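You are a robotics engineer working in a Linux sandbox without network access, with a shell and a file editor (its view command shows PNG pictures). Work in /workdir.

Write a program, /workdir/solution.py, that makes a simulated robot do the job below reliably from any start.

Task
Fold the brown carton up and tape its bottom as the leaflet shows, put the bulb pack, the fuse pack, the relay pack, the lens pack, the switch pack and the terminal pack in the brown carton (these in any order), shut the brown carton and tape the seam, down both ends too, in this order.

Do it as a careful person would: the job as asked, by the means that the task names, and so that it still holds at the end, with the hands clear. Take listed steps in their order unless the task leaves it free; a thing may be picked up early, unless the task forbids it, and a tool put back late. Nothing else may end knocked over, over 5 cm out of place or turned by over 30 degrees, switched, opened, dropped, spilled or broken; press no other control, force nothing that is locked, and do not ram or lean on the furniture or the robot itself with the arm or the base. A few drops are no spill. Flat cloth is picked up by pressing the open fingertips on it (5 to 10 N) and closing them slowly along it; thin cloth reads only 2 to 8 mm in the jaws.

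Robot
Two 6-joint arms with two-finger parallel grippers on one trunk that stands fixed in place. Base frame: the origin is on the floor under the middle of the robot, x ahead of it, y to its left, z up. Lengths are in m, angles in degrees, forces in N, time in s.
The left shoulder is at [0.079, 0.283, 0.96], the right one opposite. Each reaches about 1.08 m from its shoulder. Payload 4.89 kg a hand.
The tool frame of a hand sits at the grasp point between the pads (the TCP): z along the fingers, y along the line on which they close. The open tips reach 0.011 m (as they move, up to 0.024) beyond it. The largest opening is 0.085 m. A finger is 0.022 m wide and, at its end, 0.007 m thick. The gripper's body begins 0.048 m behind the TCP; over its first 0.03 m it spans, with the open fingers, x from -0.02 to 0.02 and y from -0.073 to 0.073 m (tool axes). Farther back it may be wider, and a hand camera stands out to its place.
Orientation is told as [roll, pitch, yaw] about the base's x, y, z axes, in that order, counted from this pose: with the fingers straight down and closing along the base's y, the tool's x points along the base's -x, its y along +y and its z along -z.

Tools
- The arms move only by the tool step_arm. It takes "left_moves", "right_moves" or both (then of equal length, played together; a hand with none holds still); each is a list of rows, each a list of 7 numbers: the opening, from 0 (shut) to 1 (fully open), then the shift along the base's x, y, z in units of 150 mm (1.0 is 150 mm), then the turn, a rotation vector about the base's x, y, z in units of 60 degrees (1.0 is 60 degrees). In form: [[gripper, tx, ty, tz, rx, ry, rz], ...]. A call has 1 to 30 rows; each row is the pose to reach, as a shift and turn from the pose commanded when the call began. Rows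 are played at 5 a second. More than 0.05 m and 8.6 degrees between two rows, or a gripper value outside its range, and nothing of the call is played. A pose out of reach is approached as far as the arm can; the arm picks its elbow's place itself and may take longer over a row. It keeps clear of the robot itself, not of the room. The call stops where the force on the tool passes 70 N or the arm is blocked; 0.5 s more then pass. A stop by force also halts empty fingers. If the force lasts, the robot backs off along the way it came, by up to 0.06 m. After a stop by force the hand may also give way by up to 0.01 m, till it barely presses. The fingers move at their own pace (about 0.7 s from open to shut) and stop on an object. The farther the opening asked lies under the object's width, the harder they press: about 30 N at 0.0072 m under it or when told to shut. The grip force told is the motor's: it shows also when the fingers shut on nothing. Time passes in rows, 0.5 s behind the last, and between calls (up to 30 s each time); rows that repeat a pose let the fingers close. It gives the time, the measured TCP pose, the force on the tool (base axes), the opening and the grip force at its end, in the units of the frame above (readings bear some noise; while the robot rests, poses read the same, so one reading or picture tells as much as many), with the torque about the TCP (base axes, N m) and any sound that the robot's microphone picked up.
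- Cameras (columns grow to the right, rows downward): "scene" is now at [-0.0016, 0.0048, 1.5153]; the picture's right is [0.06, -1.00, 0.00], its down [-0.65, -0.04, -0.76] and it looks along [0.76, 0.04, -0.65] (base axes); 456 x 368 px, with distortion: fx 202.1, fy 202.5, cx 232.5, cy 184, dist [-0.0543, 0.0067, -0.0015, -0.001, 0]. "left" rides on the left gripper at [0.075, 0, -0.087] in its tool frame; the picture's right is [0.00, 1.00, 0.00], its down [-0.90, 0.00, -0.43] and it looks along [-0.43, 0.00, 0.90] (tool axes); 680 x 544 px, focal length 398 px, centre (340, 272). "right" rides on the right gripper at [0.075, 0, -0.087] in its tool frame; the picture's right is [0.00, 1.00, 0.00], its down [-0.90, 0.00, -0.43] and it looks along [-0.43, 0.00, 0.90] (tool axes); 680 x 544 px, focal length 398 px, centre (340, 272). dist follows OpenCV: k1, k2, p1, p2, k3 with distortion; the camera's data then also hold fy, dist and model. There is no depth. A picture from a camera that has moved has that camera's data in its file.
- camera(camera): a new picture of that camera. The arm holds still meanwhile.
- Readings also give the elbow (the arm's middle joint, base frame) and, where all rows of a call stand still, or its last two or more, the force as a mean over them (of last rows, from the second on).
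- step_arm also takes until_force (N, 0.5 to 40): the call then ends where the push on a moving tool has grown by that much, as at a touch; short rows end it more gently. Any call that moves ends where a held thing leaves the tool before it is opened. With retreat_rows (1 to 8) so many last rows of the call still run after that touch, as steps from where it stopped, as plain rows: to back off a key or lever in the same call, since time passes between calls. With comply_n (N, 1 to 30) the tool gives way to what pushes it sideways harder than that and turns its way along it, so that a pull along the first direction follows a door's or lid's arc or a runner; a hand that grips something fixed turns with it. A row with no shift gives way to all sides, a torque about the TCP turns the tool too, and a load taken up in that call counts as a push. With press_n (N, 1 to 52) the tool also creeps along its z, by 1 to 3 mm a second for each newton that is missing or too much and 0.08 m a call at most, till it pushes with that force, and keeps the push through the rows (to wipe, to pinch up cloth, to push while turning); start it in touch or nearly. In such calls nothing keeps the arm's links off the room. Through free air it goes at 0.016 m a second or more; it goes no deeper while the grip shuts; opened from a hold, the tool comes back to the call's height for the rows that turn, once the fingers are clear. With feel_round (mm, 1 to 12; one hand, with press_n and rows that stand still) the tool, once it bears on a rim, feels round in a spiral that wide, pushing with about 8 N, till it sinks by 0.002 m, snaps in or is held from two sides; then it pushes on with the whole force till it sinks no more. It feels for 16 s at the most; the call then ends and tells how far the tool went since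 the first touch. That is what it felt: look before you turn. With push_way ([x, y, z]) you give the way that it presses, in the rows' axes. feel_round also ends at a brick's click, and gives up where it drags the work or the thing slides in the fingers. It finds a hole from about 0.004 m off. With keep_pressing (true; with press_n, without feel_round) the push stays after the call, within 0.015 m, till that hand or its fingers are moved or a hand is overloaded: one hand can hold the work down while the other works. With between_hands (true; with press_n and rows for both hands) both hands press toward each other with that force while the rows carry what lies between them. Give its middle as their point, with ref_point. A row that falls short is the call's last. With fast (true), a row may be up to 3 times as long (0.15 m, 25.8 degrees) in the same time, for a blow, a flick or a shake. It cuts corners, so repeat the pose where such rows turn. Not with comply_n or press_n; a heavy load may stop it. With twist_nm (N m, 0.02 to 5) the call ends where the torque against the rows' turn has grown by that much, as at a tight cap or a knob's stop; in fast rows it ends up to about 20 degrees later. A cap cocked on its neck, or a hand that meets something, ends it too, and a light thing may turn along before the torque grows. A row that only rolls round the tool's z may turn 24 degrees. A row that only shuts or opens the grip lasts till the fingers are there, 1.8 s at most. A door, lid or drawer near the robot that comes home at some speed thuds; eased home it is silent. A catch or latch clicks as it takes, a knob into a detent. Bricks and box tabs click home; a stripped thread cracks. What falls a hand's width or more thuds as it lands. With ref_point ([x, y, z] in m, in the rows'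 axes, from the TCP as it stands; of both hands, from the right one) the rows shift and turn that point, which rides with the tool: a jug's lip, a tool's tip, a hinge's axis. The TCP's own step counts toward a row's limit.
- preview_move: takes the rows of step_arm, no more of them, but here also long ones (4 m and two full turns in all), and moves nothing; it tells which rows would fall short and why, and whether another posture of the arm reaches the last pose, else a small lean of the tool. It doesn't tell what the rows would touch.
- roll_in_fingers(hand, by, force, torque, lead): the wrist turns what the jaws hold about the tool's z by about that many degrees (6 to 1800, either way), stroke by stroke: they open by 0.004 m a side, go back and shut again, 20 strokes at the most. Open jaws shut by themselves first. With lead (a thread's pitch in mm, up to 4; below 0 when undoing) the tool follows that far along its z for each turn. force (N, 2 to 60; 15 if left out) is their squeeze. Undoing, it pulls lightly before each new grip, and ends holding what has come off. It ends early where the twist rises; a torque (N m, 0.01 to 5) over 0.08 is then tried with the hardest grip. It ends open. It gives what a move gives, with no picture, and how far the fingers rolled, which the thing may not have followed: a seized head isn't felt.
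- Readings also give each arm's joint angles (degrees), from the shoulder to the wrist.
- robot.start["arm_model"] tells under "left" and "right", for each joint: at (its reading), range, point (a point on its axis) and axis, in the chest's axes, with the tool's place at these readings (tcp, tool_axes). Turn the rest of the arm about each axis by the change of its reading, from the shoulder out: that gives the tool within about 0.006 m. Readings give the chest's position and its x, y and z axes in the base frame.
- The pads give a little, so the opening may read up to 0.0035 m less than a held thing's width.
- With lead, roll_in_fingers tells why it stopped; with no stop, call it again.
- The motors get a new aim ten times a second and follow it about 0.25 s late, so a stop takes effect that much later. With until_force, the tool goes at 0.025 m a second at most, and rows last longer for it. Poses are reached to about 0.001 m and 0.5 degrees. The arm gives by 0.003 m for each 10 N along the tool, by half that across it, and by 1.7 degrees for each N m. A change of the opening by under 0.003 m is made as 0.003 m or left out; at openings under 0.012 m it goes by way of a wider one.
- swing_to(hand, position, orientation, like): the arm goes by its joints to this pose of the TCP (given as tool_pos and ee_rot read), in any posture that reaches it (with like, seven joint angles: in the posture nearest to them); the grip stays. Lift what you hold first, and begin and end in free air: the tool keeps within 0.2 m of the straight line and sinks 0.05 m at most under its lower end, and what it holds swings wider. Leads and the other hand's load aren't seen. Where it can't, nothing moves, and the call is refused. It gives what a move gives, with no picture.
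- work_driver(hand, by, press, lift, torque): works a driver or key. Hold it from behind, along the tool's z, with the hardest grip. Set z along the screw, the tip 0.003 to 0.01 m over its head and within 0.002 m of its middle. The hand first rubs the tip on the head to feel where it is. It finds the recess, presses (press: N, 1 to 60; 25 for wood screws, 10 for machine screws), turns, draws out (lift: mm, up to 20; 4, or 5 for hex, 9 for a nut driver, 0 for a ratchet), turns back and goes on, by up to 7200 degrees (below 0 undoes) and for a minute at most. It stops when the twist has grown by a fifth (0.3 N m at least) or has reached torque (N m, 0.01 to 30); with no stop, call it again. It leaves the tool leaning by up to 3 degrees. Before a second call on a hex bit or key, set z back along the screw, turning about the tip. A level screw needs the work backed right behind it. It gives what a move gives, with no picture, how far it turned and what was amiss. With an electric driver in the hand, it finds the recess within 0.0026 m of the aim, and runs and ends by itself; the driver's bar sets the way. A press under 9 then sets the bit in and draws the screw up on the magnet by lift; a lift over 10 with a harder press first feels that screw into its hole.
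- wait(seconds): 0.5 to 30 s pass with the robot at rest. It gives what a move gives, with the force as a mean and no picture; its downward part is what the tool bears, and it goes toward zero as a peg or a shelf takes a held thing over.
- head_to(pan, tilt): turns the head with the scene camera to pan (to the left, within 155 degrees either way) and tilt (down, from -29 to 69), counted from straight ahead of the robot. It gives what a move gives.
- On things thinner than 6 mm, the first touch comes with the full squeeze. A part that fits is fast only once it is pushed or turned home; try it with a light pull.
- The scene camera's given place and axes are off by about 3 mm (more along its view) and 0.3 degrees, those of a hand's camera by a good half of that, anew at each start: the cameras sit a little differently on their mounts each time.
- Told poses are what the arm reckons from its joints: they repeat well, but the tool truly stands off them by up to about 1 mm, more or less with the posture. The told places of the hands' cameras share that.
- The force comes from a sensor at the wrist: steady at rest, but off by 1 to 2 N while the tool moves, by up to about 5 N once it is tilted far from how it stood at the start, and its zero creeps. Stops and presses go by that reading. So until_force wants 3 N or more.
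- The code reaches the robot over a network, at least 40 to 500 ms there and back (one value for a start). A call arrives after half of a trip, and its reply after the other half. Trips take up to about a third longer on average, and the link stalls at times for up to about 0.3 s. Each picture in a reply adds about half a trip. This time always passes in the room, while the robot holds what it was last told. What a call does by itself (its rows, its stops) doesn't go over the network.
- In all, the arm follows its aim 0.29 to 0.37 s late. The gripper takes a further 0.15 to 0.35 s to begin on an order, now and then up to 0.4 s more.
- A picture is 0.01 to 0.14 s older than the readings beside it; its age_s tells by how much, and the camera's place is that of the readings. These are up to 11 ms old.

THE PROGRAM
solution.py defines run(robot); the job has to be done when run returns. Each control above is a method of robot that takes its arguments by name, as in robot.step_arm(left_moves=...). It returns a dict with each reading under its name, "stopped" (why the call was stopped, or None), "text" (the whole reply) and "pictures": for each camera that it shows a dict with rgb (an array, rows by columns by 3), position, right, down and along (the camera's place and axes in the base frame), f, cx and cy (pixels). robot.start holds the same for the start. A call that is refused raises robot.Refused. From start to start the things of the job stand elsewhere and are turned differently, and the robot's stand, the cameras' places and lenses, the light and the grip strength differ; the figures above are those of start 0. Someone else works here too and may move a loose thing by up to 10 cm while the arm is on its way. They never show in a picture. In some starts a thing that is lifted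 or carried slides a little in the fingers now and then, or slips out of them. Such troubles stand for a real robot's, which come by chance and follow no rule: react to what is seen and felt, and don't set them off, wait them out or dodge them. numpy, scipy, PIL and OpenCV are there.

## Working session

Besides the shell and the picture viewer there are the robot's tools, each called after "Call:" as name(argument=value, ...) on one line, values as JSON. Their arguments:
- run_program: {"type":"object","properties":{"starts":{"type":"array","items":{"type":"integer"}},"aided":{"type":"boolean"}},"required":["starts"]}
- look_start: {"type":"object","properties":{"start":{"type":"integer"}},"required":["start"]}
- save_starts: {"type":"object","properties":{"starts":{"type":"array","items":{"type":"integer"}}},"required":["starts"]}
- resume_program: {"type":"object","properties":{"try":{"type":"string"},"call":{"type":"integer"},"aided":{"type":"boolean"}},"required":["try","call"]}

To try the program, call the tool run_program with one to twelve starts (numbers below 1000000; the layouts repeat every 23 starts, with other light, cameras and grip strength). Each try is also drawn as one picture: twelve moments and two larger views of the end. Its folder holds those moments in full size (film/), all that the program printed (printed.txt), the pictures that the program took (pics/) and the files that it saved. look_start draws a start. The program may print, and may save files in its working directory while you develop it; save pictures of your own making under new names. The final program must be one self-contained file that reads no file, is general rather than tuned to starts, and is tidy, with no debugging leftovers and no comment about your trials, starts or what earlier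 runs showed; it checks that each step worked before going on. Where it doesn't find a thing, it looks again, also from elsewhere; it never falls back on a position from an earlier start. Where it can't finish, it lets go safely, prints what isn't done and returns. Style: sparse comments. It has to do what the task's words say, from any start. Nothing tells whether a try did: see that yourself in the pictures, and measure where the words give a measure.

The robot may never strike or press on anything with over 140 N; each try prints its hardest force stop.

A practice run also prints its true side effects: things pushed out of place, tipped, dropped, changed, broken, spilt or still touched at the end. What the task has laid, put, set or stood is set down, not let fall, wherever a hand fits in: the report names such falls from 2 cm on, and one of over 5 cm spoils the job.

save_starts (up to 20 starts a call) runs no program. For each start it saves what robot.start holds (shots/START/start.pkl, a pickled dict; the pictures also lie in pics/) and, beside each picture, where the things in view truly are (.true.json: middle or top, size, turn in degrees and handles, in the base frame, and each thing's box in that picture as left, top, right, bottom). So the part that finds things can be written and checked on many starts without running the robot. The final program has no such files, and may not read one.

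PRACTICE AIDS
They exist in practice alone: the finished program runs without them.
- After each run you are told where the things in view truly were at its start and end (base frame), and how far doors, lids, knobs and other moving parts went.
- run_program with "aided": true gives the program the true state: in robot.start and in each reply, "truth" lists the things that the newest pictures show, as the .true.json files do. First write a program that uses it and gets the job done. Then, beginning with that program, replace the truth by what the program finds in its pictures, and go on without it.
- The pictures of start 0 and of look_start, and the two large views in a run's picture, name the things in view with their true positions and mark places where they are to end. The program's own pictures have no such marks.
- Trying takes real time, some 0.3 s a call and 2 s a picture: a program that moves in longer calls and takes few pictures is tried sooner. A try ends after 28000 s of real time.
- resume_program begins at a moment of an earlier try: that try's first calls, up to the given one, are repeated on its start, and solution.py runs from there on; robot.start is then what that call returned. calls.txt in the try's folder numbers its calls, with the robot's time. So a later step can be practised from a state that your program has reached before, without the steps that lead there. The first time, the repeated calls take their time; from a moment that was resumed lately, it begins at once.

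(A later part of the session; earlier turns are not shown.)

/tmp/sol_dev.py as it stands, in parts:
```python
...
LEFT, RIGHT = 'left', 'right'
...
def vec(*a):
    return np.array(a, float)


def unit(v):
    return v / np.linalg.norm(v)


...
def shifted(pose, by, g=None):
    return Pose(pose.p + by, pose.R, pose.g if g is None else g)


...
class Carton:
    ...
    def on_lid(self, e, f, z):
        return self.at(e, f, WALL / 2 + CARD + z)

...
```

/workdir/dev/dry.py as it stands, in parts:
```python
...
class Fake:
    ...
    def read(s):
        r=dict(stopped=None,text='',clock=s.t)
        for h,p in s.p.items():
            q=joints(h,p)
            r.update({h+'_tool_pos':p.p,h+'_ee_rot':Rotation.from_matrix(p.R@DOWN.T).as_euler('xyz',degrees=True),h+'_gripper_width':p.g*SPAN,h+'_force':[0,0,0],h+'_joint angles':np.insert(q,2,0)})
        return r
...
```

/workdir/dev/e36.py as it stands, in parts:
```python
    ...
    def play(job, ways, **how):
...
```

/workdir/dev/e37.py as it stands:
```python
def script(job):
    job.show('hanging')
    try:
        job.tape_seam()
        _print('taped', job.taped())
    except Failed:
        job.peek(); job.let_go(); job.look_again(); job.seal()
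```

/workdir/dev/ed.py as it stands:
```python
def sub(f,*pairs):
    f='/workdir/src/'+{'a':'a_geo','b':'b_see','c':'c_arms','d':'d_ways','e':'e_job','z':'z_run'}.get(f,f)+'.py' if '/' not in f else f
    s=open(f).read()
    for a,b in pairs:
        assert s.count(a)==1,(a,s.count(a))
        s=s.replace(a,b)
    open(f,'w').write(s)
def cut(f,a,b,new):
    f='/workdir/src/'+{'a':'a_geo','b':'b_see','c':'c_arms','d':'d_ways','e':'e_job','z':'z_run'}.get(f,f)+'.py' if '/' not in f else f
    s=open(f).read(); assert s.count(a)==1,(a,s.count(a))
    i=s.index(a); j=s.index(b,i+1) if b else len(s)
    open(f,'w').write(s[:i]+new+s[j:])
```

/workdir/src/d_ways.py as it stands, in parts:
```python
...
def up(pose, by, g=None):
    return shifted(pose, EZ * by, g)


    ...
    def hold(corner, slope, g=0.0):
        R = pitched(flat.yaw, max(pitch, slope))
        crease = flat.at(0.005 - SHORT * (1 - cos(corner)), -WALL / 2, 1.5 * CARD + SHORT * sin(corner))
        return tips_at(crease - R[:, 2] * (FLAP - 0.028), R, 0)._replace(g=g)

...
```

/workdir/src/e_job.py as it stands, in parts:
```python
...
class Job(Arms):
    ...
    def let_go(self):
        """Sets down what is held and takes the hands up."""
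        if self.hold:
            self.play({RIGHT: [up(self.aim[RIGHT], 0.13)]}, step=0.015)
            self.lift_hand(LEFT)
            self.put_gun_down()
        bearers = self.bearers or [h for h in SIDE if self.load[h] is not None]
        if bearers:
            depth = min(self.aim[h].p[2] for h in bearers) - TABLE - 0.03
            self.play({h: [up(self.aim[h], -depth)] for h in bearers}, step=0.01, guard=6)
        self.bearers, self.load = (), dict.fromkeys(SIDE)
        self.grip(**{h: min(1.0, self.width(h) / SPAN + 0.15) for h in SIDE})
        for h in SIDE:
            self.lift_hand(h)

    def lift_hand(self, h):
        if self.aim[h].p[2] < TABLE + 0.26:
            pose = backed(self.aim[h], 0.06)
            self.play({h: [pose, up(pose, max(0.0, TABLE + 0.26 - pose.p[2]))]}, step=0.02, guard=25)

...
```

Call:
resume_program(try="056_start20", call=115)

```text
start 20: the program ran to its end; ended at 417 s after 51 calls; force stops 0; side effects: none; picture: runs/061_start20/film.png
truly, at the start (base frame, m): brown carton middle [0.77, -0.234, 0.722], turned -87.0 degrees; bulb pack middle [0.82, -0.03, 0.742], turned 35.0 degrees; brown carton inside top [0.727, -0.236, 0.798], turned -87.0 degrees; fuse pack middle [0.893, 0.017, 0.742], turned 30.0 degrees; relay pack middle [0.777, 0.038, 0.742], turned 34.0 degrees; lens pack middle [0.85, 0.084, 0.742], turned 37.0 degrees; switch pack middle [0.734, 0.105, 0.742], turned 31.0 degrees; terminal pack middle [0.806, 0.151, 0.742], turned 33.0 degrees; brown carton left bottom flap middle [0.686, -0.208, 0.728], turned to 0.0 degrees (shut 90.0, open 0.0); brown carton front bottom flap middle [0.683, -0.238, 0.722], turned to 0.0 degrees (shut 90.0, open 0.0); brown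 carton left wall middle [0.768, -0.204, 0.728], turned to 2.0 degrees (shut 90.0, open 0.0); brown carton back bottom flap middle [0.691, -0.388, 0.731], turned to 0.0 degrees (shut 90.0, open 0.0); brown carton back wall middle [0.777, -0.384, 0.731], turned to 178.0 degrees (shut 90.0, open 0.0); brown carton left top flap middle [0.85, -0.2, 0.728], turned to 0.0 degrees (shut 90.0, open 0.0); green packing tray middle [0.813, 0.061, 0.726], turned 33.0 degrees; brown carton front top flap middle [0.856, -0.23, 0.722], turned to 0.0 degrees (shut 90.0, open 0.0)
truly, at the end (base frame, m): brown carton middle [0.64, -0.183, 0.844], turned -43.0 degrees; bulb pack middle [0.82, -0.03, 0.742], turned 35.0 degrees; brown carton inside top [0.692, -0.126, 0.886], turned -43.0 degrees; fuse pack middle [0.893, 0.017, 0.742], turned 30.0 degrees; relay pack middle [0.777, 0.038, 0.742], turned 34.0 degrees; lens pack middle [0.85, 0.084, 0.742], turned 37.0 degrees; switch pack middle [0.734, 0.105, 0.742], turned 31.0 degrees; terminal pack middle [0.806, 0.151, 0.742], turned 33.0 degrees; brown carton right bottom flap middle [0.744, -0.173, 0.888], turned to 89.9 degrees (shut 90.0, open 0.0); brown carton left bottom flap middle [0.642, -0.081, 0.888], turned to 89.9 degrees (shut 90.0, open 0.0); brown carton right wall middle [0.772, -0.199, 0.844], turned to 89.1 degrees (shut 90.0, open 0.0); brown carton back bottom flap middle [0.72, -0.099, 0.892], turned to 90.2 degrees (shut 90.0, open 0.0); brown carton front bottom flap middle [0.666, -0.155, 0.892], turned to 90.2 degrees (shut 90.0, open 0.0); brown carton left wall middle [0.614, -0.055, 0.844], turned to 89.1 degrees (shut 90.0, open 0.0); brown carton back wall middle [0.746, -0.071, 0.844], turned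 to 90.9 degrees (shut 90.0, open 0.0); brown carton right top flap middle [0.772, -0.2, 0.762], turned to -0.9 degrees (shut 90.0, open 0.0)
truly, parts that move: brown carton left bottom flap turns from 90 (shut) to 0 (open) degrees: 0 at the start, 0 to 90 on the way, 89.9 at the end; brown carton front bottom flap turns from 90 (shut) to 0 (open) degrees: 0 at the start, 0 to 90.3 on the way, 90.2 at the end; brown carton left wall turns from 90 (shut) to 0 (open) degrees: 2 at the start, 2 to 89.1 on the way, 89.1 at the end; brown carton back bottom flap turns from 90 (shut) to 0 (open) degrees: 0 at the start, 0 to 90.3 on the way, 90.2 at the end; brown carton back wall turns from 90 (shut) to 0 (open) degrees: 178 at the start, 90.9 to 178 on the way, 90.9 at the end; brown carton left top flap turns from 90 (shut) to 0 (open) degrees: 0 at the start, -0.4 to 0 on the way, -0.4 at the end; brown carton front top flap turns from 90 (shut) to 0 (open) degrees: 0 at the start, 0 to 1.7 on the way, 1.3 at the end; brown carton right bottom flap turns from 90 (shut) to 0 (open) degrees: 90 at the start, 89.9 to 90 on the way, 89.9 at the end
taped True
OK
```

```bash
cd /workdir && cut -c1-130 runs/061_start20/log.txt; dev/build dev/e37.py 056_start31/state_115.pkl
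```

```text
   #115 hanging l F[2.2, -2.4, 20.0] w0.0705 r F[-2.2, -0.5, -5.1] w0.0219
== #115 t300 tape_seam inv(0.6949 -0.1330 -44.4 c90 n90 f90 r90 l90) 07:29
      #117 e135 z-55 Fe-0.3 f-1.7 z-5.9 w0.0219
      #119 e123 z-57 Fe3.4 f-2.0 z-5.2 w0.0219
      #121 e122 z-57 Fe5.0 f-1.7 z-4.6 w0.0219
      #123 e122 z-57 Fe6.0 f-1.8 z-4.9 w0.0219
      #125 e121 z-58 Fe6.8 f-1.8 z-5.4 w0.0225
   bear 0.0030 7.1
      #128 e107 z10 Fe7.8 f-1.0 z-0.6 w0.0231
      #130 e105 z13 Fe6.4 f-1.8 z-0.4 w0.0231
      #132 e94 z16 Fe0.3 f-1.4 z1.2 w0.0219
      #134 e94 z16 Fe-0.1 f-1.6 z1.2 w0.0219
      #136 e94 z16 Fe0.1 f-1.2 z3.3 w0.0219
   bear -0.0060 8.4
      #138 e39 z16 Fe0.8 f-1.8 z3.3 w0.0219
   #139 stopped in row 4 (left hand): the held thing left the tool; the commanded pose is now the measured one
   bear 0.0080 20.1
      #149 e-123 z-5 Fe-1.5 f-1.8 z-4.4 w0.0219
      #151 e-118 z-8 Fe-8.3 f-1.5 z-4.0 w0.0228
   bear -0.0010 6.8
== #156 t392 put_gun_down inv(0.6949 -0.1330 -44.4 c90 n90 f90 r90 l90) 07:32
   #166 see inv(0.6928 -0.1288 -42.7 c90 n90 f90 r90 l90) q0.85  
   #166 tape -1 1.00 
   #166 tape 0 1.00 
   #166 tape 1 1.00 
== #166 t416 end inv(0.6928 -0.1288 -42.7 c90 n90 f90 r90 l90) 07:32
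2357 lines
```

Call:
resume_program(try="056_start31", call=115)

```text
start 31: the program ran to its end; ended at 567 s after 115 calls; force stops 0; side effects: none; picture: runs/062_start31/film.png
truly, at the start (base frame, m): brown carton middle [0.812, -0.126, 0.722], turned -96.0 degrees; bulb pack middle [0.717, 0.058, 0.742], turned 9.0 degrees; brown carton inside top [0.77, -0.121, 0.798], turned -96.0 degrees; fuse pack middle [0.802, 0.069, 0.742], turned 4.0 degrees; relay pack middle [0.707, 0.138, 0.742], turned 8.0 degrees; lens pack middle [0.793, 0.148, 0.742], turned 11.0 degrees; switch pack middle [0.698, 0.217, 0.742], turned 5.0 degrees; terminal pack middle [0.783, 0.227, 0.742], turned 7.0 degrees; brown carton front bottom flap middle [0.726, -0.117, 0.722], turned to 0.0 degrees (shut 90.0, open 0.0); brown carton left bottom flap middle [0.733, -0.087, 0.728], turned to 0.0 degrees (shut 90.0, open 0.0); brown carton back bottom flap middle [0.71, -0.266, 0.731], turned to 0.0 degrees (shut 90.0, open 0.0); green packing tray middle [0.75, 0.143, 0.726], turned 7.0 degrees; brown carton left wall middle [0.815, -0.096, 0.728], turned to 2.0 degrees (shut 90.0, open 0.0); brown carton back wall middle [0.796, -0.275, 0.731], turned to 178.0 degrees (shut 90.0, open 0.0); brown carton left top flap middle [0.897, -0.104, 0.728], turned to 0.0 degrees (shut 90.0, open 0.0); brown carton front top flap middle [0.898, -0.135, 0.722], turned to 0.0 degrees (shut 90.0, open 0.0)
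truly, at the end (base frame, m): brown carton middle [0.662, -0.181, 0.844], turned -43.0 degrees; bulb pack middle [0.717, 0.058, 0.742], turned 9.0 degrees; brown carton inside top [0.715, -0.125, 0.886], turned -43.0 degrees; fuse pack middle [0.802, 0.069, 0.742], turned 4.0 degrees; relay pack middle [0.707, 0.138, 0.742], turned 8.0 degrees; lens pack middle [0.793, 0.148, 0.742], turned 11.0 degrees; switch pack middle [0.698, 0.217, 0.742], turned 5.0 degrees; terminal pack middle [0.783, 0.227, 0.742], turned 7.0 degrees; brown carton right bottom flap middle [0.768, -0.173, 0.888], turned to 89.9 degrees (shut 90.0, open 0.0); brown carton left bottom flap middle [0.666, -0.081, 0.888], turned to 89.9 degrees (shut 90.0, open 0.0); brown carton right wall middle [0.795, -0.2, 0.844], turned to 88.0 degrees (shut 90.0, open 0.0); brown carton back bottom flap middle [0.745, -0.101, 0.892], turned to 90.3 degrees (shut 90.0, open 0.0); brown carton front bottom flap middle [0.689, -0.153, 0.892], turned to 90.2 degrees (shut 90.0, open 0.0); brown carton left wall middle [0.639, -0.053, 0.844], turned to 88.0 degrees (shut 90.0, open 0.0); brown carton back wall middle [0.772, -0.073, 0.844], turned to 92.0 degrees (shut 90.0, open 0.0); red tape gun middle [0.845, -0.485, 0.749], turned 18.0 degrees
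truly, parts that move: brown carton front bottom flap turns from 90 (shut) to 0 (open) degrees: 0 at the start, 0 to 90.3 on the way, 90.2 at the end; brown carton left bottom flap turns from 90 (shut) to 0 (open) degrees: 0 at the start, -0.4 to 92.6 on the way, 89.9 at the end; brown carton back bottom flap turns from 90 (shut) to 0 (open) degrees: 0 at the start, -11.2 to 90.3 on the way, 90.3 at the end; brown carton left wall turns from 90 (shut) to 0 (open) degrees: 2 at the start, 2 to 135 on the way, 88 at the end; brown carton back wall turns from 90 (shut) to 0 (open) degrees: 178 at the start, 45 to 178 on the way, 92 at the end; brown carton left top flap turns from 90 (shut) to 0 (open) degrees: 0 at the start, -0.6 to 0 on the way, -0.6 at the end; brown carton front top flap turns from 90 (shut) to 0 (open) degrees: 0 at the start, -0.1 to 6.2 on the way, 4.3 at the end; brown carton back top flap turns from 90 (shut) to 0 (open) degrees: 0 at the start, 0 to 3.3 on the way, 1.7 at the end
!! #119 Failed('the tape gun has slid through the fingers') ['tape_seam:1756']
OK
```

```bash
cd /workdir && grep -v "^      #" runs/062_start31/log.txt | cut -c1-130; ls runs/062_start31/film | head -20
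```

```text
   #115 hanging l F[1.3, -0.4, 18.2] w0.0716 r F[-0.3, -1.3, -1.4] w0.0220
== #115 t304 tape_seam inv(0.7334 -0.1516 -46.0 c90 n90 f90 r90 l90) 07:40
   #116 heard: thud
!! #119 Failed('the tape gun has slid through the fingers') ['tape_seam:1756']
   #121 peek    l F[1.1, 0.3, 17.6] w0.0720 r F[2.3, -4.0, 3.5] w0.0232
== #121 t316 let_go inv(0.7334 -0.1516 -46.0 c90 n90 f90 r90 l90) 07:40
   #123 stopped in row 3 (left hand): the held thing left the tool; the commanded pose is now the measured one
== #124 t325 put_gun_down inv(0.7334 -0.1516 -46.0 c90 n90 f90 r90 l90) 07:41
   #136 see inv(0.7153 -0.1354 -44.5 c90 n90 f90 r52 l52) q0.84  
   #136 see inv(0.7148 -0.1352 -44.0 c90 n90 f90 r90 l90) q0.77  
== #136 t365 restore_gun inv(0.7153 -0.1354 -44.5 c90 n90 f90 r52 l52) 07:42
== #136 t365 shut_again inv(0.7153 -0.1354 -44.5 c90 n90 f90 r52 l52) 07:42
   #141 stays q0.79
   bear 0.0158 18.7
   #153 see inv(0.7155 -0.1360 -45.0 c90 n90 f90 r90 l90) q0.91  
== #153 t397 take_gun inv(0.7155 -0.1360 -45.0 c90 n90 f90 r90 l90) 07:42
   #157 gun (0.7608 -0.5296 17.6) 1
   #171 hold 0.1968 47.3
== #171 t442 tape_seam inv(0.7155 -0.1360 -45.0 c90 n90 f90 r90 l90) 07:44
   bear 0.0015 6.9
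   bear 0.0017 8.5
   #195 stopped in row 4 (left hand): the held thing left the tool; the commanded pose is now the measured one
   bear 0.0101 22.2
   bear 0.0041 6.6
== #220 t544 put_gun_down inv(0.7155 -0.1360 -45.0 c90 n90 f90 r90 l90) 07:47
   #230 see inv(0.7175 -0.1277 -42.8 c90 n90 f90 r90 l90) q0.91  
   #230 tape -1 1.00 
   #230 tape 0 1.00 
   #230 tape 1 1.00 
== #230 t566 end inv(0.7175 -0.1277 -42.8 c90 n90 f90 r90 l90) 07:48
00_0s.png
01_25s.png
02_60s.png
03_84s.png
04_108s.png
05_152s.png
06_188s.png
07_239s.png
08_303s.png
09_377s.png
10_464s.png
11_567s.png
```

View /workdir/runs/062_start31/film.png

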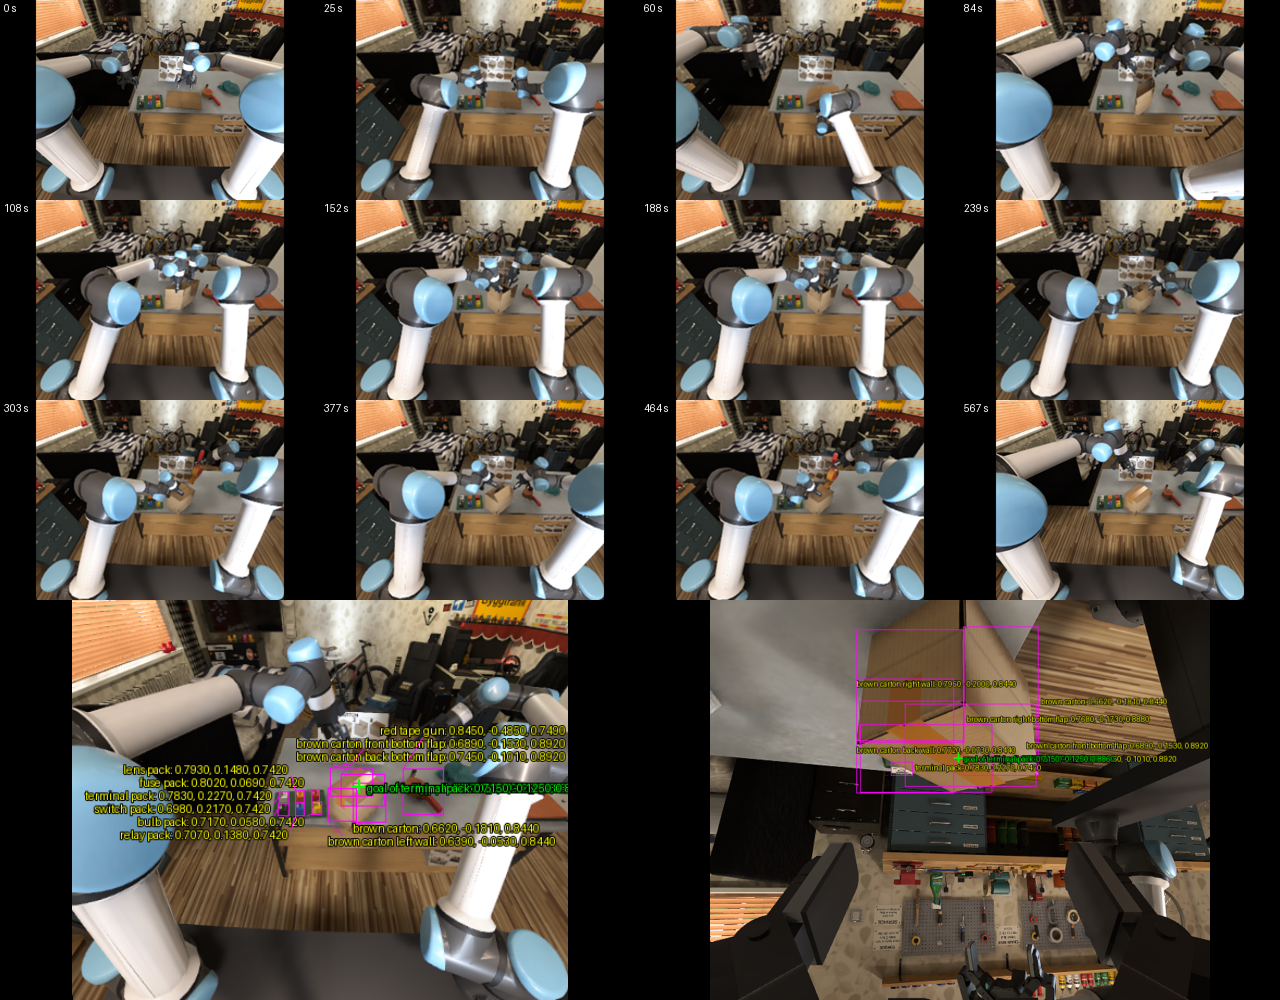

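```bash
cd /workdir && python3 - <<'EOF'
exec(open('/workdir/dev/ed.py').read())
sub('e',("""            self.play({RIGHT: [up(self.aim[RIGHT], 0.13)]}, step=0.015)
""","""            self.lift_gun()
"""),
("""    def lift_hand(self, h):""","""    def lift_gun(self):
        \"\"\"Takes the roller off the carton and high enough over it for any tape to part.\"\"\"
        hand = self.aim[RIGHT]
        x, y, z = hand.p + hand.R @ self.hold.roller - self.carton.on_lid(0, 0, 0)
        clear = shifted(hand, unit(vec(x, y, 0.04)) * 0.025)
        self.play({RIGHT: [clear, up(clear, max(0.0, 0.1 - z))]}, step=0.015)

    def lift_hand(self, h):"""))
EOF
dev/build work
```

```text
2359 lines
```

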